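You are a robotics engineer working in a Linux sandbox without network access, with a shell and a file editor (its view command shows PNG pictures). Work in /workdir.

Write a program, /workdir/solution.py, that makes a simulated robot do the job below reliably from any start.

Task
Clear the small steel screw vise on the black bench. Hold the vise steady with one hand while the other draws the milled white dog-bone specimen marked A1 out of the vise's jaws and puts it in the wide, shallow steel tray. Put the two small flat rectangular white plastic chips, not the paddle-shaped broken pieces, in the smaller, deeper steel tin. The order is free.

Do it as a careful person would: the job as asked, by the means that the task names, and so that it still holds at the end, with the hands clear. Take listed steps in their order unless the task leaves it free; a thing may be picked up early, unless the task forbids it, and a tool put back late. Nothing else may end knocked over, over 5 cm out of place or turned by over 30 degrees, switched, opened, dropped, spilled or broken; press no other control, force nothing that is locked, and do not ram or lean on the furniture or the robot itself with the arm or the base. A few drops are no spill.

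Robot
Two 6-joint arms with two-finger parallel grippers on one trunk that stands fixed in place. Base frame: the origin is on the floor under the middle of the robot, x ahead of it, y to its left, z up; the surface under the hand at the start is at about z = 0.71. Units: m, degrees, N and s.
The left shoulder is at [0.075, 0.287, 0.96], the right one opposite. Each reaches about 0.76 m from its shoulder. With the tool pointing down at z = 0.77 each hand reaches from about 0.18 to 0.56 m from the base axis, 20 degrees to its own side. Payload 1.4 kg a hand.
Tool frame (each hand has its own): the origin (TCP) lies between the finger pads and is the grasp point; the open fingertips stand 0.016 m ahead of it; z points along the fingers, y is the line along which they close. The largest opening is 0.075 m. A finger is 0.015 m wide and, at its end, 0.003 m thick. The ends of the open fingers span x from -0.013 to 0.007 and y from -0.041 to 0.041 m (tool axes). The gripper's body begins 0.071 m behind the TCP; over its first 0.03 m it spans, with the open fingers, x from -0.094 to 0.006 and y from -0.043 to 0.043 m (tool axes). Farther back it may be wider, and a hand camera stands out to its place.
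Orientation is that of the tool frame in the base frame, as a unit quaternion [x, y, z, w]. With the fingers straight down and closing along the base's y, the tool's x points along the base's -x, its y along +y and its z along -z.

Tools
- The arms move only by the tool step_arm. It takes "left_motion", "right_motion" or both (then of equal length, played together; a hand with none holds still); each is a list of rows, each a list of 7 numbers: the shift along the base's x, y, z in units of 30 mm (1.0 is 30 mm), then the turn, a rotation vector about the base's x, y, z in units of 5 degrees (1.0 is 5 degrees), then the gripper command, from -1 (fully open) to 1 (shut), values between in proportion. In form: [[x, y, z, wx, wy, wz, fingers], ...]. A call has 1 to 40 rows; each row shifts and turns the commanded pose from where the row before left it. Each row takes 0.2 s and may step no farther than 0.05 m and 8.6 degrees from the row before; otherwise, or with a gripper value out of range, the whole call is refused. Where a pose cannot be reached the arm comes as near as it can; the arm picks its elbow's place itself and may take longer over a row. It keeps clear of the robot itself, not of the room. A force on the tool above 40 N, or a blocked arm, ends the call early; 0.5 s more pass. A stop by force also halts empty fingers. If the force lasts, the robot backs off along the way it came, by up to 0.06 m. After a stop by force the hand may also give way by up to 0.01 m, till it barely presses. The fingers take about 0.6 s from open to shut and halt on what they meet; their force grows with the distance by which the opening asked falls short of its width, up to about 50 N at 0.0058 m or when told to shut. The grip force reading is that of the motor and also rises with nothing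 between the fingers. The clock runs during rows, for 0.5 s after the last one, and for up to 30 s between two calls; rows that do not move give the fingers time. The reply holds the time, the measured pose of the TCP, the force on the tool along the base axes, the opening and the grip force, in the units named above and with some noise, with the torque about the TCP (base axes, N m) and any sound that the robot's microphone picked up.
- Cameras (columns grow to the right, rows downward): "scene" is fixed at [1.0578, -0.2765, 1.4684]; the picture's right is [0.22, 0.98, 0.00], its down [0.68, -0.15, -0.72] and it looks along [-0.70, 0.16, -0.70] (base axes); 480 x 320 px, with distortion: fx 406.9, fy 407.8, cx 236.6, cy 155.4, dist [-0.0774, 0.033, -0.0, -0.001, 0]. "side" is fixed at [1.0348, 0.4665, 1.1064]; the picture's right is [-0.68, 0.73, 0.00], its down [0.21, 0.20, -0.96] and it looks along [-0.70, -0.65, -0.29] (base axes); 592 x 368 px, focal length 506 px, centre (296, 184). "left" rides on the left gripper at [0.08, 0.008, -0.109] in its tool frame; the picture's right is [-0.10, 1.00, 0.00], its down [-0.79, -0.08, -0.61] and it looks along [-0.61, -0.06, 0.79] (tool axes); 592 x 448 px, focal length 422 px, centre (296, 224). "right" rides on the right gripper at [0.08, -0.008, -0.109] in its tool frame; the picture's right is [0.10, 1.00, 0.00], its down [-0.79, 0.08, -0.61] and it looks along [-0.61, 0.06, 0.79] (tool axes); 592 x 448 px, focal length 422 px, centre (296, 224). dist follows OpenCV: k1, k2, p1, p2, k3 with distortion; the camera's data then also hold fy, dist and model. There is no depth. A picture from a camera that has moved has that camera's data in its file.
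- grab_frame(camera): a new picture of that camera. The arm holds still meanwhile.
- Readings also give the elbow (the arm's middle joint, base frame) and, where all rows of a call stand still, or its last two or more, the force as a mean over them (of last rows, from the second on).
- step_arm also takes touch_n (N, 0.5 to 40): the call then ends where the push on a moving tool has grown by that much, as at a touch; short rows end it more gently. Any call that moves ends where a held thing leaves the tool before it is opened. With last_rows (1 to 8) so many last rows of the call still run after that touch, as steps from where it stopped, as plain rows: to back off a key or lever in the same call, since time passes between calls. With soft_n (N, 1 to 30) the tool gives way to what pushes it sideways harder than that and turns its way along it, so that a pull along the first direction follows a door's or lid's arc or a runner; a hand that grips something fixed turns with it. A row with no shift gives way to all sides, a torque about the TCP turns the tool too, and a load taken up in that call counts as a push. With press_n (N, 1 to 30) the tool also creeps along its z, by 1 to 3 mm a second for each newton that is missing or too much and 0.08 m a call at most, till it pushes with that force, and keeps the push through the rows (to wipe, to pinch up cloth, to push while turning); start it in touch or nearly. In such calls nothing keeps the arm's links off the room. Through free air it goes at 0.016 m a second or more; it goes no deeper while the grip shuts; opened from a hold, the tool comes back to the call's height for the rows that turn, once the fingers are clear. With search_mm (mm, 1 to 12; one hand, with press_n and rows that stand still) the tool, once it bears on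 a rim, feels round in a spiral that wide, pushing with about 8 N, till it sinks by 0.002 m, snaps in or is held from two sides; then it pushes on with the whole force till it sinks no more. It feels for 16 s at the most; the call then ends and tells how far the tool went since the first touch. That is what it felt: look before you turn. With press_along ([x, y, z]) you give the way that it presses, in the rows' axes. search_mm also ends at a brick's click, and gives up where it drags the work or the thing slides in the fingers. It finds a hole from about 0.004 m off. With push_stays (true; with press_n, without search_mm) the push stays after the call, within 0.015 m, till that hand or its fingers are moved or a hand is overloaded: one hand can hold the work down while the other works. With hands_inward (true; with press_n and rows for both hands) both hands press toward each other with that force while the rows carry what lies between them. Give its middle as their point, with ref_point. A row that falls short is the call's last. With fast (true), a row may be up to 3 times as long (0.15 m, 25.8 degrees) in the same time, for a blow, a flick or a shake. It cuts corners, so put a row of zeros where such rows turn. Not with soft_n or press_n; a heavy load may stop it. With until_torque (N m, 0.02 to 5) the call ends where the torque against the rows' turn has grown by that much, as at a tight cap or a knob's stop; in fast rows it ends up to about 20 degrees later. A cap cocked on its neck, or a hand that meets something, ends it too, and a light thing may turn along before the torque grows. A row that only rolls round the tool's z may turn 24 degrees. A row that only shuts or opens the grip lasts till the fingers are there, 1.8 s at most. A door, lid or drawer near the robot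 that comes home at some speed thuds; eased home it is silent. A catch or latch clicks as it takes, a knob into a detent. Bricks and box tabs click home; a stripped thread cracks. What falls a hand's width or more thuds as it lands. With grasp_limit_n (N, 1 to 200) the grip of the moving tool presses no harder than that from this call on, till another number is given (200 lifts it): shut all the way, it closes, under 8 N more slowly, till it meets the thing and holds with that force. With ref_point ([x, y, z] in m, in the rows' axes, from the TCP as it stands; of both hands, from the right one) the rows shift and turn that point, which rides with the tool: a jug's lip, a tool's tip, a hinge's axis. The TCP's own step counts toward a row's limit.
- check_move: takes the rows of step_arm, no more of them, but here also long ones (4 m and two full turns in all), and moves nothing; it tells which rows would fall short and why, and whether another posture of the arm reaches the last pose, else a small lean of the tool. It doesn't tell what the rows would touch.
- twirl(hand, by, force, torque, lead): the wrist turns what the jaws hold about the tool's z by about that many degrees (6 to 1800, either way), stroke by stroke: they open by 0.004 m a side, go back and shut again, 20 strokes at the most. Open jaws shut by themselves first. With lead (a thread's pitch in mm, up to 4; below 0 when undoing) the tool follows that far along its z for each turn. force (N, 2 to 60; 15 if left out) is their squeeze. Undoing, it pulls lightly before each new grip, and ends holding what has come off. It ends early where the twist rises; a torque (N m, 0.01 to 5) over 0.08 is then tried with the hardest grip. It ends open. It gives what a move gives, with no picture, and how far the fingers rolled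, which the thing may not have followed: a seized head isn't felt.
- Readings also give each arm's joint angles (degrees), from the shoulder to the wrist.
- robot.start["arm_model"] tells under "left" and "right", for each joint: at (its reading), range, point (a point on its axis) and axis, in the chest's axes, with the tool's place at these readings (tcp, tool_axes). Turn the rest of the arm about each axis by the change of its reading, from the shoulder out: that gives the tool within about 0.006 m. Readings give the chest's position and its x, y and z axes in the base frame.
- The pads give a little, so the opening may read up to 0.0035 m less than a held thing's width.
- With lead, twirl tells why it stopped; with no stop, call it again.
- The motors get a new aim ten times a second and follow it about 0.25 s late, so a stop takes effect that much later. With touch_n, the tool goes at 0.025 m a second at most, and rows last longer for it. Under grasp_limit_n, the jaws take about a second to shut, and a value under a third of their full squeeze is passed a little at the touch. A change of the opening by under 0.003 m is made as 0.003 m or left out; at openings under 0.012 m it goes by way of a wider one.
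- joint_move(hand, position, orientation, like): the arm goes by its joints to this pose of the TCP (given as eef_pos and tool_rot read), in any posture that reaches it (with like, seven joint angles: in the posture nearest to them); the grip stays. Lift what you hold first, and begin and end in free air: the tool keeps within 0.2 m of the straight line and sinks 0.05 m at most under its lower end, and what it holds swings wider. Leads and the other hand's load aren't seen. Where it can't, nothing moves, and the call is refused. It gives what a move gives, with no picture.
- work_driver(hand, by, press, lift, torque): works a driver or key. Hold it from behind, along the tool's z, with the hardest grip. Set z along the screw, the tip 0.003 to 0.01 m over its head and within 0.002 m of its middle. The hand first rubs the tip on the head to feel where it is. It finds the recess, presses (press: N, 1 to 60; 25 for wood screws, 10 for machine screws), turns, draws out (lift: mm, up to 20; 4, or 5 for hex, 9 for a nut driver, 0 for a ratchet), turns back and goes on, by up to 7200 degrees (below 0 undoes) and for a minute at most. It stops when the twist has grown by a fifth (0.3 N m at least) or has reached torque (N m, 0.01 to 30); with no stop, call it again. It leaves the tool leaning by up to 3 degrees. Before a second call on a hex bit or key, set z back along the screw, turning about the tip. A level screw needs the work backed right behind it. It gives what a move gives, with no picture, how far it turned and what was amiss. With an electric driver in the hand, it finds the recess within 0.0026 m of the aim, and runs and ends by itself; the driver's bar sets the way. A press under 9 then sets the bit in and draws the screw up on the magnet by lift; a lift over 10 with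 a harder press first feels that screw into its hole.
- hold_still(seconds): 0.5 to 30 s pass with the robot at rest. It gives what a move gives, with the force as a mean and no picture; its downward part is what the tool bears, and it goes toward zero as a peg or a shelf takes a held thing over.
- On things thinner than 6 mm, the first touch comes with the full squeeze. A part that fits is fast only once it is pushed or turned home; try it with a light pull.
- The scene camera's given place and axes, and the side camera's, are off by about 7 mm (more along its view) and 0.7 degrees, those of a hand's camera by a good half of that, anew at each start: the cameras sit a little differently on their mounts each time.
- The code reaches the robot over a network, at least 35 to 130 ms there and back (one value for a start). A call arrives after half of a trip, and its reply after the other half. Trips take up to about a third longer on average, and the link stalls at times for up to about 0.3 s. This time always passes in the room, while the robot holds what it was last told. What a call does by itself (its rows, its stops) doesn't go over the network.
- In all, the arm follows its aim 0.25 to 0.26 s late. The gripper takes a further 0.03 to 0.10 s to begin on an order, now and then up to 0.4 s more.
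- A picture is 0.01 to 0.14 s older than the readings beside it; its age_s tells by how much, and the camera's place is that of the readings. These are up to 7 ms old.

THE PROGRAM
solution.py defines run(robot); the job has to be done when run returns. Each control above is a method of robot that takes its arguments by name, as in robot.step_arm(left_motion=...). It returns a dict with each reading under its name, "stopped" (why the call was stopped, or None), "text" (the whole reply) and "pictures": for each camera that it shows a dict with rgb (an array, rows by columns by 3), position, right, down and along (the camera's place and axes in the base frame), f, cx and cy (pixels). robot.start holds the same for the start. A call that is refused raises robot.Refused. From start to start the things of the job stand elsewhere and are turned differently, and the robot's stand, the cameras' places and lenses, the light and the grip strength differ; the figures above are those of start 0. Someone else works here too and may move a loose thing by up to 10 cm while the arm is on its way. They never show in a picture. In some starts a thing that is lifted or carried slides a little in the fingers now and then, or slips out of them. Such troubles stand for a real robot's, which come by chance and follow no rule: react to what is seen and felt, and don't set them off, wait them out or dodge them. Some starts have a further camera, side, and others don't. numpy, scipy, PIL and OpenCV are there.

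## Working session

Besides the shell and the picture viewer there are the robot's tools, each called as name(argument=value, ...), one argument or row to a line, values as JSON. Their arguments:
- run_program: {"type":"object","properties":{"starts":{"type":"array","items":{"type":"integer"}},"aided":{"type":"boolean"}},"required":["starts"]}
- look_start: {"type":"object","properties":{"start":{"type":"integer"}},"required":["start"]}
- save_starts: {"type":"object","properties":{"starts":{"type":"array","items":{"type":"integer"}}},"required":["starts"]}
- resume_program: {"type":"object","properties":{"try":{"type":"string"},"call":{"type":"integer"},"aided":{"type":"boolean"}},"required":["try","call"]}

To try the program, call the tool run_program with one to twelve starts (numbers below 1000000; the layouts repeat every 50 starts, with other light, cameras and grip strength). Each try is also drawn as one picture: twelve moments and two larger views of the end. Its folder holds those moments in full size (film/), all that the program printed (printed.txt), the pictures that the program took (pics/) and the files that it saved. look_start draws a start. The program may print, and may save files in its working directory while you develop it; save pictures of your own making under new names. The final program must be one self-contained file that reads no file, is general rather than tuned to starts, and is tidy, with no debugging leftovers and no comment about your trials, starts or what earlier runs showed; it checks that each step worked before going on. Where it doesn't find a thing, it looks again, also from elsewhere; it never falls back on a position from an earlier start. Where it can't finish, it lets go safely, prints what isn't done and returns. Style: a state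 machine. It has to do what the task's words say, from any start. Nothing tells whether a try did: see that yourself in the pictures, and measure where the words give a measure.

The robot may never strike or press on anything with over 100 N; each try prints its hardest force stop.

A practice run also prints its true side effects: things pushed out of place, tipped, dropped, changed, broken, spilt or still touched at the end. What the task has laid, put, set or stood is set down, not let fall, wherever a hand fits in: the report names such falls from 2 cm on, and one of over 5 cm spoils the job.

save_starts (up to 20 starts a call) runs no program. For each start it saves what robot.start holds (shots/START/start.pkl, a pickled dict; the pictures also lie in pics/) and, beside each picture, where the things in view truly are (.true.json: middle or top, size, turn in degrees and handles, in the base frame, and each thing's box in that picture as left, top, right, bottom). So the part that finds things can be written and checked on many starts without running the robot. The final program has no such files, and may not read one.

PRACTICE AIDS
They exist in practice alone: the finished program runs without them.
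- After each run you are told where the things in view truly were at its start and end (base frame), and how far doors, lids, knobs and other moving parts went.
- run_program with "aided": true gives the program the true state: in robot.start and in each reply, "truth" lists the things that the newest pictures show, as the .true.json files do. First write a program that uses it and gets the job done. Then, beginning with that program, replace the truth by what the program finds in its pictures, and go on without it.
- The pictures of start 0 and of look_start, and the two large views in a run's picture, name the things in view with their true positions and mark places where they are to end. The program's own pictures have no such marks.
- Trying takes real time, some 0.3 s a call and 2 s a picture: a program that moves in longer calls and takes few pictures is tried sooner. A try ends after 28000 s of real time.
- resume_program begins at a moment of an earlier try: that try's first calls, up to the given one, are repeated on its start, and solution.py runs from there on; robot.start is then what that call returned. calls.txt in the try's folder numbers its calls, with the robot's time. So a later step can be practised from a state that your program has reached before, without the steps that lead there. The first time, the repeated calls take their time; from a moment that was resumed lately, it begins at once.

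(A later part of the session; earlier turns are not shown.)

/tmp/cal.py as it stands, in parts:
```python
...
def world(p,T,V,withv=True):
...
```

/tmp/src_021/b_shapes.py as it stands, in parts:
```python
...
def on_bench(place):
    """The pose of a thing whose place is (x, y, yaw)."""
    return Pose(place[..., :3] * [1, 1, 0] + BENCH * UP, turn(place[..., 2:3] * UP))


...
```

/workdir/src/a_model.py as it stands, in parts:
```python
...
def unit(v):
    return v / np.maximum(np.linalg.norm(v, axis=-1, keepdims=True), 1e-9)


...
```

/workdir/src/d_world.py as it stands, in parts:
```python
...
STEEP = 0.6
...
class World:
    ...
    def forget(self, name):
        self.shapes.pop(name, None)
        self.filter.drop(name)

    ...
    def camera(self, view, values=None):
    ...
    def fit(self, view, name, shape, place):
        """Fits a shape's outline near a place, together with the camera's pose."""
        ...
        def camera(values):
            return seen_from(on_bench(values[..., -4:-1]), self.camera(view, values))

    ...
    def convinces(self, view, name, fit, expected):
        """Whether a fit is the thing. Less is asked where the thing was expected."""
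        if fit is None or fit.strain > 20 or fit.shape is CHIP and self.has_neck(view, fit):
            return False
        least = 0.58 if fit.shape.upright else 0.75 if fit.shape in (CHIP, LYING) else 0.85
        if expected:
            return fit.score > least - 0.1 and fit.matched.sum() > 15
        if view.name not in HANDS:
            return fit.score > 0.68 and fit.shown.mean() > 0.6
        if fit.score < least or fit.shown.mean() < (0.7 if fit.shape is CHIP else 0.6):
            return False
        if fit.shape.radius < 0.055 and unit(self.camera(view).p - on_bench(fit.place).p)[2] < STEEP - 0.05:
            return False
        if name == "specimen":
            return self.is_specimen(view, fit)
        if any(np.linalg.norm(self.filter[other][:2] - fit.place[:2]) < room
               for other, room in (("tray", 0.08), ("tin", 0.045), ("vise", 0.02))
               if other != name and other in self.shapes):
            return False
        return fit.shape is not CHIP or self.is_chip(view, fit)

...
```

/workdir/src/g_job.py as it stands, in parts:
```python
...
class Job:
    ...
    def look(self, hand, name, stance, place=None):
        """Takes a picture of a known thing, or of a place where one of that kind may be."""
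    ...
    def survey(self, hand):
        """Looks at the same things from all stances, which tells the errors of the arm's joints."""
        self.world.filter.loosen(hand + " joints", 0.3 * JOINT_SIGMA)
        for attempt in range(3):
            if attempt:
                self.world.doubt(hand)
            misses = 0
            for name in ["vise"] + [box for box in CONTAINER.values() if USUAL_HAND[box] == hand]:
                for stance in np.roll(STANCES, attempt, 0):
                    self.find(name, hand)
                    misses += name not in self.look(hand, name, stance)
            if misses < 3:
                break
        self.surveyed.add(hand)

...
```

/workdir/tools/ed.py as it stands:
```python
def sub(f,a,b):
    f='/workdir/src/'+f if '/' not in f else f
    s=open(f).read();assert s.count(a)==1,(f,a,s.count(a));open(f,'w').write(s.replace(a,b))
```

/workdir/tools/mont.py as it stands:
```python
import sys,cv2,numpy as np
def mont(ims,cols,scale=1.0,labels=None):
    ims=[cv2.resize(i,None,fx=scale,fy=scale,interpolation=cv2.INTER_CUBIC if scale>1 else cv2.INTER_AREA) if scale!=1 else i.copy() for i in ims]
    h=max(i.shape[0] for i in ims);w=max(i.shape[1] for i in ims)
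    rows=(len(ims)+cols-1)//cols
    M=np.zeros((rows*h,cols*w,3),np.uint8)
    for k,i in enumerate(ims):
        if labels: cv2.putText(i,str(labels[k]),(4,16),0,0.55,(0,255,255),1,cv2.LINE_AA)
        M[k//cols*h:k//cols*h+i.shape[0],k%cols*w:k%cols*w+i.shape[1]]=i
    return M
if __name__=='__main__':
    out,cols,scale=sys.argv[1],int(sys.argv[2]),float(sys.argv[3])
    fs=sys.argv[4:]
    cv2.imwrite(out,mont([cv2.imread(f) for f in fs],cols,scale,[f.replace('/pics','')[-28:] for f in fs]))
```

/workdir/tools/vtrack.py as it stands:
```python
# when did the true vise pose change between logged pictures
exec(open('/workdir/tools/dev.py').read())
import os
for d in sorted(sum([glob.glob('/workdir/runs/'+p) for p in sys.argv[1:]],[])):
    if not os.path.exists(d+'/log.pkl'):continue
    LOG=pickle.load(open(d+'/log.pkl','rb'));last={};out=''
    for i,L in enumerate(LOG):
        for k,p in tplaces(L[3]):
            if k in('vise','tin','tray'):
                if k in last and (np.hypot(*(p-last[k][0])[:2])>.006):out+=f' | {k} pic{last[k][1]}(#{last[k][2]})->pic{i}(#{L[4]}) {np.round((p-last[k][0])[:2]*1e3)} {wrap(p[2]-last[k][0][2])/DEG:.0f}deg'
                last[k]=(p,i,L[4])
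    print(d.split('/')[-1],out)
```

run_program(
  starts=[10,15,16,17,18,19,20,22],
  aided=true,
)

```text
start 10: the program ran to its end; ended at 344 s after 189 calls; force stops 0; side effects: none; picture: runs/023_start10/film.png
truly, at the start (base frame, m): lower grip middle [0.507, -0.003, 0.732], turned -90.0 degrees; dog-bone specimen middle [0.594, -0.001, 0.721], turned -94.0 degrees; steel sample tray middle [0.445, -0.373, 0.727], turned -6.0 degrees; plastic offcut middle [0.422, 0.141, 0.712], turned -26.0 degrees; scrap tin middle [0.462, 0.243, 0.735], turned -70.0 degrees; plastic offcut middle [0.45, 0.096, 0.712], turned -129.0 degrees; lower grip clamp screw middle [0.529, 0.077, 0.74], turned to 480.0 degrees (shut 0.0, open 1320.0); lower grip jaw middle [0.53, 0.012, 0.739], slid to 0.002 (shut 0.0, open 0.006); green buffer plunger middle [0.63, 0.137, 0.764], slid to -0.0 (shut 0.0, open 0.019); red buffer plunger middle [0.638, 0.25, 0.764], slid to -0.0 (shut 0.0, open 0.019); spring buffer middle [0.63, 0.137, 0.73], turned -68.0 degrees; blue buffer plunger middle [0.658, 0.197, 0.764], slid to -0.0 (shut 0.0, open 0.019); spent specimen piece middle [0.615, 0.075, 0.711], turned 180.0 degrees; spring buffer middle [0.638, 0.25, 0.73], turned -104.0 degrees; spring buffer middle [0.658, 0.197, 0.73], turned -81.0 degrees; spent specimen piece middle [0.65, 0.085, 0.711], turned 5.0 degrees
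truly, at the end (base frame, m): lower grip middle [0.508, -0.003, 0.732], turned -93.0 degrees; dog-bone specimen middle [0.411, -0.365, 0.724], turned -101.0 degrees; steel sample tray middle [0.445, -0.373, 0.727], turned -6.0 degrees; plastic offcut middle [0.449, 0.258, 0.718], turned 97.0 degrees; scrap tin middle [0.462, 0.243, 0.735], turned -70.0 degrees; plastic offcut middle [0.462, 0.24, 0.716], turned -172.0 degrees; specimen half middle [0.46, -0.375, 0.724], turned -101.0 degrees; emergency stop knob middle [0.508, 0.771, 0.855], turned to -0.0 degrees (shut 0.0, open 45.0); small spanner middle [0.441, 0.801, 0.714], turned -86.0 degrees
truly, parts that move: lower grip clamp screw turns from 0 (shut) to 1320 (open) degrees: 480 at the start, 479.5 to 480 on the way, 479.5 at the end; lower grip jaw slides from 0 (shut) to 6 (open) mm: 2 at the start, 2 to 2 on the way, 2 at the end; green buffer plunger slides from 0 (shut) to 19 (open) mm: -0 at the start, -0 to -0 on the way, -0 at the end; red buffer plunger slides from 0 (shut) to 19 (open) mm: -0 at the start, -0 to -0 on the way, -0 at the end; blue buffer plunger slides from 0 (shut) to 19 (open) mm: -0 at the start, -0 to -0 on the way, -0 at the end; first strip end turns from 0 (shut) to 90 (open) degrees: 0 at the start, 0 to 0 on the way, 0 at the end; emergency stop knob turns from 0 (shut) to 45 (open) degrees: -0 at the start, -0 to -0 on the way, -0 at the end; second strip end turns from 0 (shut) to 90 (open) degrees: 0 at the start, 0 to 0 on the way, 0 at the end

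start 15: the program ran to its end; ended at 294 s after 172 calls; force stops 0; side effects: none; picture: runs/023_start15/film.png
truly, at the start (base frame, m): lower grip middle [0.507, -0.003, 0.732], turned -90.0 degrees; dog-bone specimen middle [0.594, -0.001, 0.721], turned -94.0 degrees; steel sample tray middle [0.468, -0.316, 0.727], turned 108.0 degrees; plastic offcut middle [0.397, 0.232, 0.712], turned 121.0 degrees; scrap tin middle [0.506, 0.146, 0.735], turned -72.0 degrees; plastic offcut middle [0.409, 0.185, 0.712], turned -166.0 degrees; lower grip jaw middle [0.53, 0.012, 0.739], slid to 0.002 (shut 0.0, open 0.006); lower grip clamp screw middle [0.529, 0.077, 0.74], turned to 480.0 degrees (shut 0.0, open 1320.0); first strip end middle [0.62, -0.046, 0.711], turned to 0.0 degrees (shut 0.0, open 90.0); aluminium strip middle [0.62, 0.004, 0.711], turned -90.0 degrees; green buffer plunger middle [0.63, 0.137, 0.764], slid to -0.0 (shut 0.0, open 0.019); medium lab beaker middle [0.66, -0.14, 0.757], turned -80.0 degrees; specimen half middle [0.644, -0.005, 0.722], turned -94.0 degrees; second strip end middle [0.651, -0.031, 0.711], turned to 0.0 degrees (shut 0.0, open 90.0); spent specimen piece middle [0.615, 0.075, 0.711], turned 180.0 degrees; spring buffer middle [0.63, 0.137, 0.73], turned -68.0 degrees
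truly, at the end (base frame, m): lower grip middle [0.508, -0.005, 0.732], turned -93.0 degrees; dog-bone specimen middle [0.444, -0.301, 0.724], turned -114.0 degrees; steel sample tray middle [0.468, -0.316, 0.727], turned 108.0 degrees; plastic offcut middle [0.51, 0.126, 0.716], turned -151.0 degrees; scrap tin middle [0.506, 0.146, 0.735], turned -72.0 degrees; plastic offcut middle [0.5, 0.151, 0.716], turned -177.0 degrees; specimen half middle [0.49, -0.321, 0.724], turned -114.0 degrees; small spanner middle [0.441, 0.801, 0.714], turned -86.0 degrees
truly, parts that move: lower grip jaw slides from 0 (shut) to 6 (open) mm: 2 at the start, 2 to 2 on the way, 2 at the end; lower grip clamp screw turns from 0 (shut) to 1320 (open) degrees: 480 at the start, 480 to 480 on the way, 480 at the end; first strip end turns from 0 (shut) to 90 (open) degrees: 0 at the start, 0 to 0 on the way, 0 at the end; green buffer plunger slides from 0 (shut) to 19 (open) mm: -0 at the start, -0 to -0 on the way, -0 at the end; second strip end turns from 0 (shut) to 90 (open) degrees: 0 at the start, 0 to 0 on the way, -0 at the end; blue buffer plunger slides from 0 (shut) to 19 (open) mm: -0 at the start, -0 to -0 on the way, -0 at the end; red buffer plunger slides from 0 (shut) to 19 (open) mm: -0 at the start, -0 to -0 on the way, -0 at the end; third strip end turns from 0 (shut) to 90 (open) degrees: 0 at the start, 0 to 0 on the way, 0 at the end

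start 16: the program ran to its end; ended at 289 s after 173 calls; force stops 0; side effects: none; picture: runs/023_start16/film.png
truly, at the start (base frame, m): lower grip middle [0.557, -0.053, 0.732], turned -90.0 degrees; dog-bone specimen middle [0.644, -0.051, 0.721], turned -94.0 degrees; steel sample tray middle [0.505, -0.307, 0.727], turned -32.0 degrees; plastic offcut middle [0.597, 0.097, 0.712], turned -145.0 degrees; scrap tin middle [0.574, 0.203, 0.735], turned -115.0 degrees; plastic offcut middle [0.468, 0.029, 0.712], turned -24.0 degrees; lower grip clamp screw middle [0.579, 0.027, 0.74], turned to 480.0 degrees (shut 0.0, open 1320.0); lower grip jaw middle [0.58, -0.038, 0.739], slid to 0.002 (shut 0.0, open 0.006); green buffer plunger middle [0.68, 0.087, 0.764], slid to -0.0 (shut 0.0, open 0.019); spring buffer middle [0.68, 0.087, 0.73], turned -68.0 degrees; red buffer plunger middle [0.688, 0.2, 0.764], slid to -0.0 (shut 0.0, open 0.019); spent specimen piece middle [0.665, 0.025, 0.711], turned 180.0 degrees; first strip end middle [0.67, -0.096, 0.711], turned to 0.0 degrees (shut 0.0, open 90.0); blue buffer plunger middle [0.708, 0.147, 0.764], slid to -0.0 (shut 0.0, open 0.019); aluminium strip middle [0.67, -0.046, 0.711], turned -90.0 degrees; spring buffer middle [0.688, 0.2, 0.73], turned -104.0 degrees
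truly, at the end (base frame, m): lower grip middle [0.558, -0.052, 0.732], turned -92.0 degrees; dog-bone specimen middle [0.481, -0.305, 0.724], turned -90.0 degrees; steel sample tray middle [0.5, -0.307, 0.727], turned -32.0 degrees; plastic offcut middle [0.586, 0.218, 0.716], turned -107.0 degrees; scrap tin middle [0.574, 0.203, 0.735], turned -115.0 degrees; plastic offcut middle [0.568, 0.195, 0.716], turned -22.0 degrees; emergency stop knob middle [0.558, 0.721, 0.855], turned to -0.0 degrees (shut 0.0, open 45.0); small spanner middle [0.491, 0.751, 0.714], turned -86.0 degrees; specimen half middle [0.531, -0.305, 0.724], turned -90.0 degrees
truly, parts that move: lower grip clamp screw turns from 0 (shut) to 1320 (open) degrees: 480 at the start, 479.9 to 480.2 on the way, 480.2 at the end; lower grip jaw slides from 0 (shut) to 6 (open) mm: 2 at the start, 2 to 2 on the way, 2 at the end; green buffer plunger slides from 0 (shut) to 19 (open) mm: -0 at the start, -0 to -0 on the way, -0 at the end; red buffer plunger slides from 0 (shut) to 19 (open) mm: -0 at the start, -0 to -0 on the way, -0 at the end; first strip end turns from 0 (shut) to 90 (open) degrees: 0 at the start, 0 to 0 on the way, 0 at the end; blue buffer plunger slides from 0 (shut) to 19 (open) mm: -0 at the start, -0 to -0 on the way, -0 at the end; emergency stop knob turns from 0 (shut) to 45 (open) degrees: -0 at the start, -0 to -0 on the way, -0 at the end; second strip end turns from 0 (shut) to 90 (open) degrees: 0 at the start, 0 to 0 on the way, 0 at the end

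start 17: the program ran to its end; ended at 378 s after 221 calls; force stops 0; side effects: none; picture: runs/023_start17/film.png
truly, at the start (base frame, m): lower grip middle [0.507, -0.053, 0.732], turned -90.0 degrees; dog-bone specimen middle [0.594, -0.051, 0.721], turned -94.0 degrees; steel sample tray middle [0.484, -0.339, 0.727], turned 122.0 degrees; plastic offcut middle [0.398, 0.103, 0.712], turned 166.0 degrees; scrap tin middle [0.495, 0.318, 0.735], turned 107.0 degrees; plastic offcut middle [0.581, 0.147, 0.712], turned -58.0 degrees; lower grip clamp screw middle [0.529, 0.027, 0.74], turned to 480.0 degrees (shut 0.0, open 1320.0); lower grip jaw middle [0.53, -0.038, 0.739], slid to 0.002 (shut 0.0, open 0.006); red buffer plunger middle [0.638, 0.2, 0.764], slid to -0.0 (shut 0.0, open 0.019); green buffer plunger middle [0.63, 0.087, 0.764], slid to -0.0 (shut 0.0, open 0.019); spring buffer middle [0.638, 0.2, 0.73], turned -104.0 degrees; blue buffer plunger middle [0.658, 0.147, 0.764], slid to -0.0 (shut 0.0, open 0.019); spring buffer middle [0.63, 0.087, 0.73], turned -68.0 degrees; spring buffer middle [0.658, 0.147, 0.73], turned -81.0 degrees; spent specimen piece middle [0.615, 0.025, 0.711], turned 180.0 degrees; upper platen middle [0.662, 0.295, 0.731], turned -90.0 degrees
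truly, at the end (base frame, m): lower grip middle [0.5, -0.037, 0.732], turned -87.0 degrees; dog-bone specimen middle [0.46, -0.335, 0.724], turned -101.0 degrees; steel sample tray middle [0.484, -0.339, 0.727], turned 122.0 degrees; plastic offcut middle [0.488, 0.338, 0.716], turned -174.0 degrees; scrap tin middle [0.495, 0.318, 0.735], turned 107.0 degrees; plastic offcut middle [0.505, 0.314, 0.716], turned -77.0 degrees; emergency stop knob middle [0.508, 0.721, 0.855], turned to -0.0 degrees (shut 0.0, open 45.0); specimen half middle [0.509, -0.344, 0.724], turned -101.0 degrees; small spanner middle [0.441, 0.751, 0.714], turned -86.0 degrees
truly, parts that move: lower grip clamp screw turns from 0 (shut) to 1320 (open) degrees: 480 at the start, 480 to 480.1 on the way, 480 at the end; lower grip jaw slides from 0 (shut) to 6 (open) mm: 2 at the start, 2 to 2 on the way, 2 at the end; red buffer plunger slides from 0 (shut) to 19 (open) mm: -0 at the start, -0 to -0 on the way, -0 at the end; green buffer plunger slides from 0 (shut) to 19 (open) mm: -0 at the start, -0 to -0 on the way, -0 at the end; blue buffer plunger slides from 0 (shut) to 19 (open) mm: -0 at the start, -0 to -0 on the way, -0 at the end; emergency stop knob turns from 0 (shut) to 45 (open) degrees: -0 at the start, -0 to -0 on the way, -0 at the end; first strip end turns from 0 (shut) to 90 (open) degrees: 0 at the start, 0 to 0 on the way, 0 at the end; second strip end turns from 0 (shut) to 90 (open) degrees: 0 at the start, 0 to 0 on the way, 0 at the end

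start 18: the program ran to its end; ended at 371 s after 198 calls; force stops 0; side effects: none; picture: runs/023_start18/film.png
truly, at the start (base frame, m): lower grip middle [0.557, 0.047, 0.732], turned -90.0 degrees; dog-bone specimen middle [0.644, 0.049, 0.721], turned -94.0 degrees; steel sample tray middle [0.464, -0.231, 0.727], turned -109.0 degrees; plastic offcut middle [0.47, 0.033, 0.712], turned -32.0 degrees; scrap tin middle [0.516, 0.284, 0.735], turned -179.0 degrees; plastic offcut middle [0.524, 0.172, 0.712], turned 30.0 degrees; lower grip clamp screw middle [0.579, 0.127, 0.74], turned to 480.0 degrees (shut 0.0, open 1320.0); lower grip jaw middle [0.58, 0.062, 0.739], slid to 0.002 (shut 0.0, open 0.006); green buffer plunger middle [0.68, 0.187, 0.764], slid to -0.0 (shut 0.0, open 0.019); red buffer plunger middle [0.688, 0.3, 0.764], slid to -0.0 (shut 0.0, open 0.019); spring buffer middle [0.68, 0.187, 0.73], turned -68.0 degrees; spent specimen piece middle [0.665, 0.125, 0.711], turned 180.0 degrees; blue buffer plunger middle [0.708, 0.247, 0.764], slid to -0.0 (shut 0.0, open 0.019); spring buffer middle [0.688, 0.3, 0.73], turned -104.0 degrees; first strip end middle [0.67, 0.004, 0.711], turned to 0.0 degrees (shut 0.0, open 90.0); medium lab beaker middle [0.71, -0.09, 0.757], turned -80.0 degrees
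truly, at the end (base frame, m): lower grip middle [0.56, 0.025, 0.732], turned -100.0 degrees; dog-bone specimen middle [0.456, -0.195, 0.724], turned -159.0 degrees; steel sample tray middle [0.464, -0.231, 0.727], turned -109.0 degrees; plastic offcut middle [0.527, 0.287, 0.716], turned -80.0 degrees; scrap tin middle [0.516, 0.284, 0.735], turned -179.0 degrees; plastic offcut middle [0.497, 0.281, 0.716], turned 80.0 degrees
truly, parts that move: lower grip clamp screw turns from 0 (shut) to 1320 (open) degrees: 480 at the start, 480 to 480.7 on the way, 480.1 at the end; lower grip jaw slides from 0 (shut) to 6 (open) mm: 2 at the start, 2 to 2 on the way, 2 at the end; green buffer plunger slides from 0 (shut) to 19 (open) mm: -0 at the start, -0 to -0 on the way, -0 at the end; red buffer plunger slides from 0 (shut) to 19 (open) mm: -0 at the start, -0 to -0 on the way, -0 at the end; blue buffer plunger slides from 0 (shut) to 19 (open) mm: -0 at the start, -0 to -0 on the way, -0 at the end; first strip end turns from 0 (shut) to 90 (open) degrees: 0 at the start, 0 to 0 on the way, 0 at the end; second strip end turns from 0 (shut) to 90 (open) degrees: 0 at the start, 0 to 0 on the way, 0 at the end; third bench drawer slides from 0 (shut) to 370 (open) mm: 0 at the start, 0 to 0 on the way, 0 at the end
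Setback: the left hand has no way to the vise.

start 19: the program ran to its end; ended at 300 s after 168 calls; force stops 0; side effects: none; picture: runs/023_start19/film.png
truly, at the start (base frame, m): lower grip middle [0.557, -0.003, 0.732], turned -90.0 degrees; dog-bone specimen middle [0.644, -0.001, 0.721], turned -94.0 degrees; steel sample tray middle [0.519, -0.194, 0.727], turned 159.0 degrees; plastic offcut middle [0.436, 0.061, 0.712], turned 51.0 degrees; scrap tin middle [0.43, 0.232, 0.735], turned 60.0 degrees; plastic offcut middle [0.59, 0.108, 0.712], turned -72.0 degrees; lower grip jaw middle [0.58, 0.012, 0.739], slid to 0.002 (shut 0.0, open 0.006); lower grip clamp screw middle [0.579, 0.077, 0.74], turned to 480.0 degrees (shut 0.0, open 1320.0); first strip end middle [0.67, -0.046, 0.711], turned to 0.0 degrees (shut 0.0, open 90.0); medium lab beaker middle [0.71, -0.14, 0.757], turned -80.0 degrees
truly, at the end (base frame, m): lower grip middle [0.557, -0.002, 0.732], turned -90.0 degrees; dog-bone specimen middle [0.49, -0.188, 0.715], turned 152.0 degrees; steel sample tray middle [0.519, -0.194, 0.727], turned 159.0 degrees; plastic offcut middle [0.427, 0.23, 0.716], turned -18.0 degrees; scrap tin middle [0.43, 0.232, 0.735], turned 60.0 degrees; plastic offcut middle [0.446, 0.249, 0.716], turned -19.0 degrees
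truly, parts that move: lower grip jaw slides from 0 (shut) to 6 (open) mm: 2 at the start, 2 to 2 on the way, 2 at the end; lower grip clamp screw turns from 0 (shut) to 1320 (open) degrees: 480 at the start, 480 to 480.1 on the way, 480.1 at the end; first strip end turns from 0 (shut) to 90 (open) degrees: 0 at the start, 0 to 0 on the way, 0 at the end; small spanner jaw slides from 0 (shut) to 12 (open) mm: -0 at the start, -0 to -0 on the way, -0 at the end; green buffer plunger slides from 0 (shut) to 19 (open) mm: -0 at the start, -0 to -0 on the way, -0 at the end; second strip end turns from 0 (shut) to 90 (open) degrees: 0 at the start, 0 to 0 on the way, 0 at the end; blue buffer plunger slides from 0 (shut) to 19 (open) mm: -0 at the start, -0 to -0 on the way, -0 at the end; stirrer plate heat dial turns from 270 (shut) to 0 (open) degrees: 270 at the start, 270 to 270 on the way, 270 at the end

start 20: the program ran to its end; ended at 320 s after 185 calls; force stops 0; side effects: none; picture: runs/023_start20/film.png
truly, at the start (base frame, m): lower grip middle [0.557, -0.053, 0.732], turned -90.0 degrees; dog-bone specimen middle [0.644, -0.051, 0.721], turned -94.0 degrees; steel sample tray middle [0.451, -0.329, 0.727], turned -71.0 degrees; plastic offcut middle [0.446, -0.048, 0.712], turned -80.0 degrees; scrap tin middle [0.56, 0.129, 0.735], turned 7.0 degrees; plastic offcut middle [0.477, -0.015, 0.712], turned 128.0 degrees; lower grip jaw middle [0.58, -0.038, 0.739], slid to 0.002 (shut 0.0, open 0.006); lower grip clamp screw middle [0.579, 0.027, 0.74], turned to 480.0 degrees (shut 0.0, open 1320.0); medium lab beaker middle [0.71, -0.19, 0.757], turned -80.0 degrees; marker pen middle [0.671, -0.403, 0.719], turned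 -176.0 degrees; first strip end middle [0.67, -0.096, 0.711], turned to 0.0 degrees (shut 0.0, open 90.0); aluminium strip middle [0.67, -0.046, 0.711], turned -90.0 degrees
truly, at the end (base frame, m): lower grip middle [0.551, -0.063, 0.732], turned -91.0 degrees; dog-bone specimen middle [0.437, -0.324, 0.724], turned -116.0 degrees; steel sample tray middle [0.451, -0.329, 0.727], turned -71.0 degrees; plastic offcut middle [0.551, 0.127, 0.716], turned -74.0 degrees; scrap tin middle [0.56, 0.129, 0.735], turned 7.0 degrees; plastic offcut middle [0.584, 0.135, 0.716], turned 100.0 degrees; specimen half middle [0.482, -0.345, 0.724], turned -116.0 degrees
truly, parts that move: lower grip jaw slides from 0 (shut) to 6 (open) mm: 2 at the start, 2 to 2 on the way, 2 at the end; lower grip clamp screw turns from 0 (shut) to 1320 (open) degrees: 480 at the start, 479.9 to 480.2 on the way, 479.9 at the end; first strip end turns from 0 (shut) to 90 (open) degrees: 0 at the start, 0 to 0 on the way, 0 at the end; green buffer plunger slides from 0 (shut) to 19 (open) mm: -0 at the start, -0 to -0 on the way, -0 at the end; second strip end turns from 0 (shut) to 90 (open) degrees: 0 at the start, 0 to 0 on the way, 0 at the end; blue buffer plunger slides from 0 (shut) to 19 (open) mm: -0 at the start, -0 to -0 on the way, -0 at the end; red buffer plunger slides from 0 (shut) to 19 (open) mm: -0 at the start, -0 to -0 on the way, -0 at the end; third strip end turns from 0 (shut) to 90 (open) degrees: 0 at the start, 0 to 0 on the way, 0 at the end

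start 22: the program ran to its end; ended at 306 s after 171 calls; force stops 0; side effects: none; picture: runs/023_start22/film.png
truly, at the start (base frame, m): lower grip middle [0.507, -0.003, 0.732], turned -90.0 degrees; dog-bone specimen middle [0.594, -0.001, 0.721], turned -94.0 degrees; steel sample tray middle [0.407, -0.247, 0.727], turned -17.0 degrees; plastic offcut middle [0.372, 0.223, 0.712], turned 126.0 degrees; scrap tin middle [0.508, 0.301, 0.735], turned 27.0 degrees; plastic offcut middle [0.423, 0.164, 0.712], turned -26.0 degrees; lower grip clamp screw middle [0.529, 0.077, 0.74], turned to 480.0 degrees (shut 0.0, open 1320.0); lower grip jaw middle [0.53, 0.012, 0.739], slid to 0.002 (shut 0.0, open 0.006); red buffer plunger middle [0.638, 0.25, 0.764], slid to -0.0 (shut 0.0, open 0.019); green buffer plunger middle [0.63, 0.137, 0.764], slid to -0.0 (shut 0.0, open 0.019); blue buffer plunger middle [0.658, 0.197, 0.764], slid to -0.0 (shut 0.0, open 0.019); spring buffer middle [0.638, 0.25, 0.73], turned -104.0 degrees; spring buffer middle [0.63, 0.137, 0.73], turned -68.0 degrees; spring buffer middle [0.658, 0.197, 0.73], turned -81.0 degrees; spent specimen piece middle [0.615, 0.075, 0.711], turned 180.0 degrees; upper platen middle [0.662, 0.345, 0.731], turned -90.0 degrees
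truly, at the end (base frame, m): lower grip middle [0.507, -0.003, 0.732], turned -90.0 degrees; dog-bone specimen middle [0.384, -0.25, 0.724], turned -79.0 degrees; steel sample tray middle [0.407, -0.247, 0.727], turned -17.0 degrees; plastic offcut middle [0.528, 0.311, 0.716], turned 112.0 degrees; scrap tin middle [0.508, 0.301, 0.735], turned 27.0 degrees; plastic offcut middle [0.505, 0.293, 0.716], turned -51.0 degrees; emergency stop knob middle [0.508, 0.771, 0.855], turned to -0.0 degrees (shut 0.0, open 45.0); specimen half middle [0.433, -0.24, 0.724], turned -79.0 degrees; small spanner middle [0.441, 0.801, 0.714], turned -86.0 degrees
truly, parts that move: lower grip clamp screw turns from 0 (shut) to 1320 (open) degrees: 480 at the start, 479.9 to 480.1 on the way, 480.1 at the end; lower grip jaw slides from 0 (shut) to 6 (open) mm: 2 at the start, 2 to 2 on the way, 2 at the end; red buffer plunger slides from 0 (shut) to 19 (open) mm: -0 at the start, -0 to -0 on the way, -0 at the end; green buffer plunger slides from 0 (shut) to 19 (open) mm: -0 at the start, -0 to -0 on the way, -0 at the end; blue buffer plunger slides from 0 (shut) to 19 (open) mm: -0 at the start, -0 to -0 on the way, -0 at the end; emergency stop knob turns from 0 (shut) to 45 (open) degrees: -0 at the start, -0 to -0 on the way, -0 at the end; first strip end turns from 0 (shut) to 90 (open) degrees: 0 at the start, 0 to 0 on the way, 0 at the end; small spanner jaw slides from 0 (shut) to 12 (open) mm: -0 at the start, -0 to -0 on the way, -0 at the end
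```

```bash
cd /workdir; python3 tools/vtrack.py '023*'; python3 tools/sum.py 023_start17 023_start18 023_start20 023_start16 | cut -c1-420; sed -n '/STATE return_vise/,/STATE choose/p' runs/023_start18/dev.txt | cut -c1-150 | tail -22
```

```text
023_start10 
023_start15 
023_start16 
023_start17  | vise pic29(#59)->pic30(#64) [-21.  78.] -43deg | vise pic43(#202)->pic44(#220) [ 14. -62.] 45deg
023_start18  | vise pic19(#38)->pic20(#43) [   9. -106.] 19deg | vise pic30(#179)->pic31(#197) [-6. 84.] -29deg
023_start19 
023_start20  | vise pic24(#112)->pic25(#129) [-48. -29.] -18deg | vise pic28(#166)->pic29(#184) [47. 19.] 20deg
023_start22 
023_start17 CALFAIL p4L p5Lvc p6Lv p7Lvc p8Lvts p10Lc6n p11Lcn p12Lcn p13Lct502sn p14Rv15s17 p15Rvcsn7 p16Rvcs p17Rv p18Rcn p19Rv17c17s20 p20Rvs p21Rv4c6t10s5n8 p22Rv4c4 p23Rvc p24Rv9c17t19s12n20 p25Rvc4s p26Rvs p27Rvc4 p28Rcn4 p29Rvc 
  hold_vise specr#59 p30Ls5 p31Ls5v p32Lt498sv (474 40 38.6 y-44 l-13 t28) s1.2/1.2/1.0 w26 o46 c0.6 sp108 d(0 0 0) w27.4 g20 
  take specr#80 p33Rs (586 -65 24.3 y-3 l1 t33) s1.8/1.3/1.3 w2 o22 c0.3 sp47 d(-1 0 -1) w1.4 g22 put specr#95 p34Rt6 
  take chipl#117 p35Lc (588 130 14.9 y21 l0 t39) s1.3/1.6/1.2 w30 o50 c1.6 sp73 d(2 -2 3) w29.2 g20 put chipl#136 p36Ln p37Lv p38Ln p39Lv4c 
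  take chipl#159 p40Lc (409 93 16.0 y-16 l0 t-0) s1.2/1.2/1.1 w18 o38 c0.0 sp87 d(0 -1 1) w17.3 g18 put chipl#179 p41Ln 
  check_vise chipl#196 p42Lv 
  return_vise chipl#198 p43Ltv (473 37 39.4 y-42 l-12 t15) s1.2/1.2/1.1 w26 o46 c0.2 sp57 d(1 0 -0) w27.4 g20 
  check_vise chipl#218 p44Ltv 
  finish chipl#220
023_start18 p3Lv p4Lv p5Lvc p6Lvc p8Lv7c6n p9Lvcn p10Lcn p11Lvn p12Rv7c5c6n p13Rvccns p14Rvccs5 p16Rv7c7t p17Rv4ct p18Rvccnst p19Rt 
  hold_vise specr#38 p20Lcs p21Lv109c6s6 !!the left hand has no way to the vise!! 
  hold_vise specl#47 p22Rvc5s7 (542 -60 38.9 y20 l17 t21) s1.2/1.3/1.2 w26 o46 c0.7 sp48 d(-3 0 -1) w26.7 g16 
  take specl#60 p23Ls5 (632 60 22.6 y-4 l-3 t38) s1.6/1.2/1.2 w2 o22 c0.4 sp26 d(0 0 -0) w1.5 g24 put specl#75 p24Lt7 
  take chipl#99 p25Lct4 (471 41 16.0 y-32 l0 t5) s1.1/1.1/1.1 w18 o38 c0.0 sp29 d(1 -2 1) w17.0 g16 put chipl#117 p26Ln6 
  take chipl#134 p27Lcn (522 182 16.0 y30 l0 t3) s1.1/1.1/1.1 w18 o38 c0.1 sp37 d(0 2 -1) w17.0 g17 put chipl#155 p28Ln6 
  check_vise chipl#172 p29Lv7t7 
  return_vise chipr#174 p30Rv (537 -61 38.9 y19 l12 t24) s1.2/1.2/1.1 w26 o46 c0.3 sp65 d(2 3 1) w27.3 g16 
  check_vise chipr#194 p31Ltv 
  finish chipr#197
023_start20 p3Lv p4Lv p5Lv p6Lvscc p8Lv4s4c4c4n p9Lvsccn p10Lvsn p11Lvs4cn p12Rv15s21c13n20 p13Rvsccn p14Rvscn p16Rv9s9c7t p17Rv4s5c4t4 p18Rvst p19Rt 
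  hold_vise specr#38 p20Lv5s5 (555 -8 46.6 y-4 l-9 t56) s1.4/1.3/1.2 w9 o18 c6.8 sp119 d(-1 2 -2) w8.7 g34 
  take specr#52 p21Rs6 (626 -61 23.9 y7 l12 t36) s1.6/1.3/1.3 w2 o22 c2.2 sp35 d(-1 -1 -4) w1.4 g24 put specr#67 p22Rt4 
  take chipl#89 p23Lc4c4 (442 -51 16.2 y-81 l-0 t14) s1.2/1.2/1.2 w18 o38 c0.2 sp30 d(-1 0 2) w17.2 g16 put chipl#108 p24Lcn 
  take chipl#125 p25Lc (472 -19 16.2 y-52 l0 t15) s1.3/1.2/1.2 w18 o38 c0.1 sp36 d(1 -1 2) w17.2 g16 put chipl#143 p26Ln 
  check_vise chipl#159 p27Lv59t 
  return_vise chipr#161 p28Rv4 (469 -77 39.5 y-21 l11 t13) s1.3/1.2/1.1 w26 o46 c0.3 sp113 d(1 1 -0) w27.3 g16 
  check_vise chipr#181 p29Ltv 
  finish chipr#184
023_start16 p3Lv p4Lv p5Lvc p6Lvts p8Lv4cs4n p9Lvcsn p10Lcn p11Lvsn p12Rv28s35n36c p13Rvcsnc p14Rvcs6 p15Rv5t7s6 p16Rv4ts p17Rt 
  hold_vise specr#35 p18Lvsc (570 -5 44.4 y87 l-4 t-35) s1.2/1.1/1.2 w30 o49 c6.1 sp16 d(0 2 -4) w29.9 g16 
  take specr#49 p19Rv5s6 (622 -60 23.5 y-1 l15 t31) s1.3/1.2/1.2 w2 o22 c3.4 sp27 d(-1 -1 -2) w1.4 g23 put specr#65 p20Rt 
  take chipl#100 p21Lcc (460 25 16.0 y-25 l0 t5) s1.1/1.1/1.2 w18 o38 c0.0 sp28 d(1 -1 2) w17.2 g16 put chipl#119 p22Lcn 
  take chipl#136 p23Lvc4 (587 92 16.2 y-54 l0 t26) s1.1/1.1/1.1 w30 o50 c1.3 sp24 d(0 -1 2) w29.3 g16 put chipl#153 p24Ln4 
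  check_vise chipl#170 p25Lvt 
  finish chipl#172
      #176 326s r n23 d[367.3 448.2 -93.7] -> (531 -60 135.4 y19 l12 t24) w45.6 g0 F[-4. -2.  0.]  
      #177 328s r n5 d[  4.7  -0.8 -46.3] -> (538 -60 94.5 y19 l12 t25) w45.6 g0 F[-0.  1.  2.]  
      #178 329s r n3 d[-1.6 -1.3 -5.6] -> (536 -62 87.0 y19 l12 t24) w45.6 g0 F[-4. -1.  1.]  
   PIC 30 #179 right vise[569 -50 20]i1e(3 9 1) -tin -tray  0.3s
   PLAN grip right vise (537 -61 38.9 y19 l12 t24) s1.2/1.2/1.1 w26 o46 c0.3 sp65 0.3s
      #180 331s r n3 d[0.8 0.9 2.1] -> (538 -61 89.3 y20 l12 t24) w45.6 g0 F[-5. -1.  0.]  
      #181 332s r n2 d[ -1.5   0.1 -14.9] -> (539 -61 78.1 y20 l12 t25) w45.6 g0 F[-0.  0.  2.]  
      #182 333s r n2 d[ -2.1   0.1 -14.9] -> (534 -63 57.6 y19 l12 t23) w45.6 g0 F[ 2.  0. -0.]  
      #183 334s r n2 d[ 2.5  1.9 -7.4] -> (541 -59 55.7 y19 l12 t25) w45.6 g0 F[ 0. -0.  2.]  
      #184 335s r n2 d[-3.9 -1.3 -6.7] -> (536 -62 48.2 y19 l12 t24) w45.6 g0 F[-3. -1.  2.]  
      #185 336s r n2 d[ 1.   1.2 -4. ] -> (536 -61 44.4 y19 l12 t24) w45.6 g0 F[-2. -1.  2.]  
      #186 337s r n2 d[ 1.1  0.5 -4. ] -> (534 -62 35.4 y19 l12 t23) w45.6 g0 F[-10.  -4.   3.]  
      #187 338s r n2 d[3.2 1.  3.5] -> (539 -60 39.8 y19 l12 t24) w45.6 g0 F[ 1. -1.  0.]  
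      #188 341s r n3 d[0. 0. 0.] -> (539 -58 39.9 y20 l13 t24) w27.3 g16 F[-1. -2.  1.]  
      #189 342s r n3 d[0. 0. 0.] -> (539 -59 40.0 y20 l13 t24) w27.0 g55 F[-1. -1.  2.]  
      #190 348s r n29 d[ -9.7 113.3   0.4] -> (530 42 43.0 y-1 l11 t24) w25.7 g49 F[-3. -6.  2.]  
STATE let_go chip 1 right #190
      #191 351s r n3 d[0. 0. 0.] -> (531 40 43.2 y-1 l11 t24) w38.7 g0 F[-1. -2.  0.]  
      #192 352s r n3 d[ 0.1  0.  19.9] -> (526 46 48.6 y-1 l11 t24) w38.7 g0 F[ 3.  1. -2.]  
      #193 353s r n4 d[ 4.8 -6.  39.9] -> (530 47 87.3 y-1 l12 t24) w38.7 g0 F[ 2.  2. -1.]  
      #194 355s r n4 d[ 1.2 -6.1 47.6] -> (530 41 137.5 y-1 l12 t24) w38.7 g0 F[-2. -1. -2.]  
STATE choose chip 1 right #194
```

```bash
cd /workdir; grep "tray\[" runs/023_start17/dev.txt | sed 's/.*PIC \([0-9]*\).*\(tray[^)]*)\?\).*/\1 \2/' | cut -c1-60 | tr '\n' ';'; python3 tools/mont.py v/a.png 3 0.85 runs/023_start17/o{08,13,17,18,21,32}.jpg
```

```text
8 tray[494 -340 121]e(10 -1 -1);13 tray[788 102 34]i502e(304 441 -88);21 tray[778 83 36]i10e(294 422 -86);24 tray[778 83 36]i19e(294 422 -86);32 tray[479 -347 120]i498e(-5 -8 -2);34 tray[482 -351 121]i6e(-2 -12 -1);43 tray[482 -351 121]i3e(-2 -12 -1);44 tray[481 -351 121]i3e(-3 -12 -1);
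```

View /workdir/v/a.png

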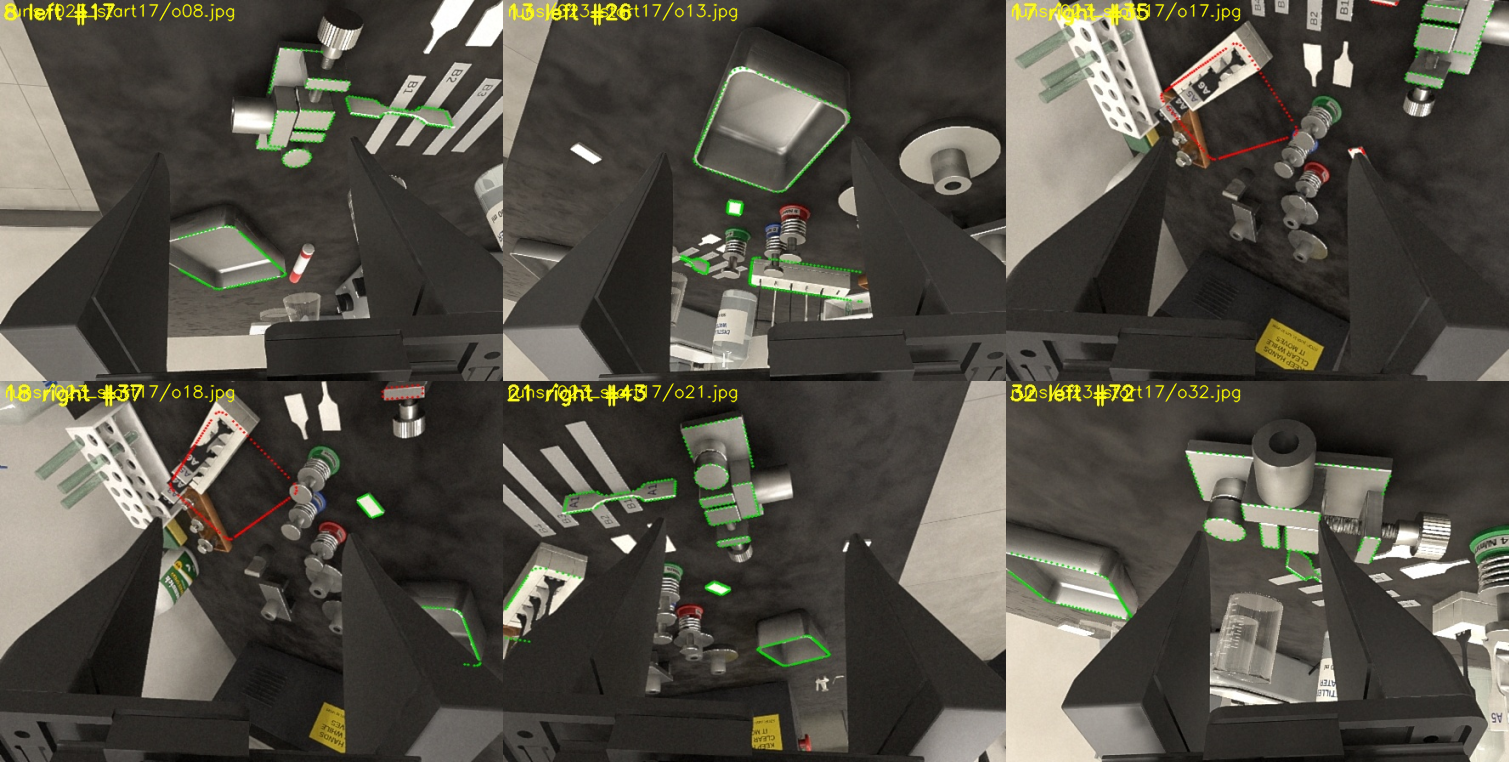

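```bash
cd /workdir; python3 - <<'EOF'
exec(open('/workdir/tools/ed.py').read())
sub('d_world.py','''        if fit.shape.radius < 0.055 and unit(self.camera(view).p - on_bench(fit.place).p)[2] < STEEP - 0.05:
            return False
''','''        if unit(self.camera(view).p - on_bench(fit.place).p)[2] < STEEP - 0.05:
            return False
        if name in self.shapes and np.linalg.norm((self.filter[name] - fit.place)[:2]) > 0.15:
            return False
''')
sub('g_job.py','''                    misses += name not in self.look(hand, name, stance)
''','''                    if name not in self.look(hand, name, stance):
                        self.world.forget(name)
                        misses += 1
''')
EOF
tools/build.sh dev
```

```text
(no output)
```

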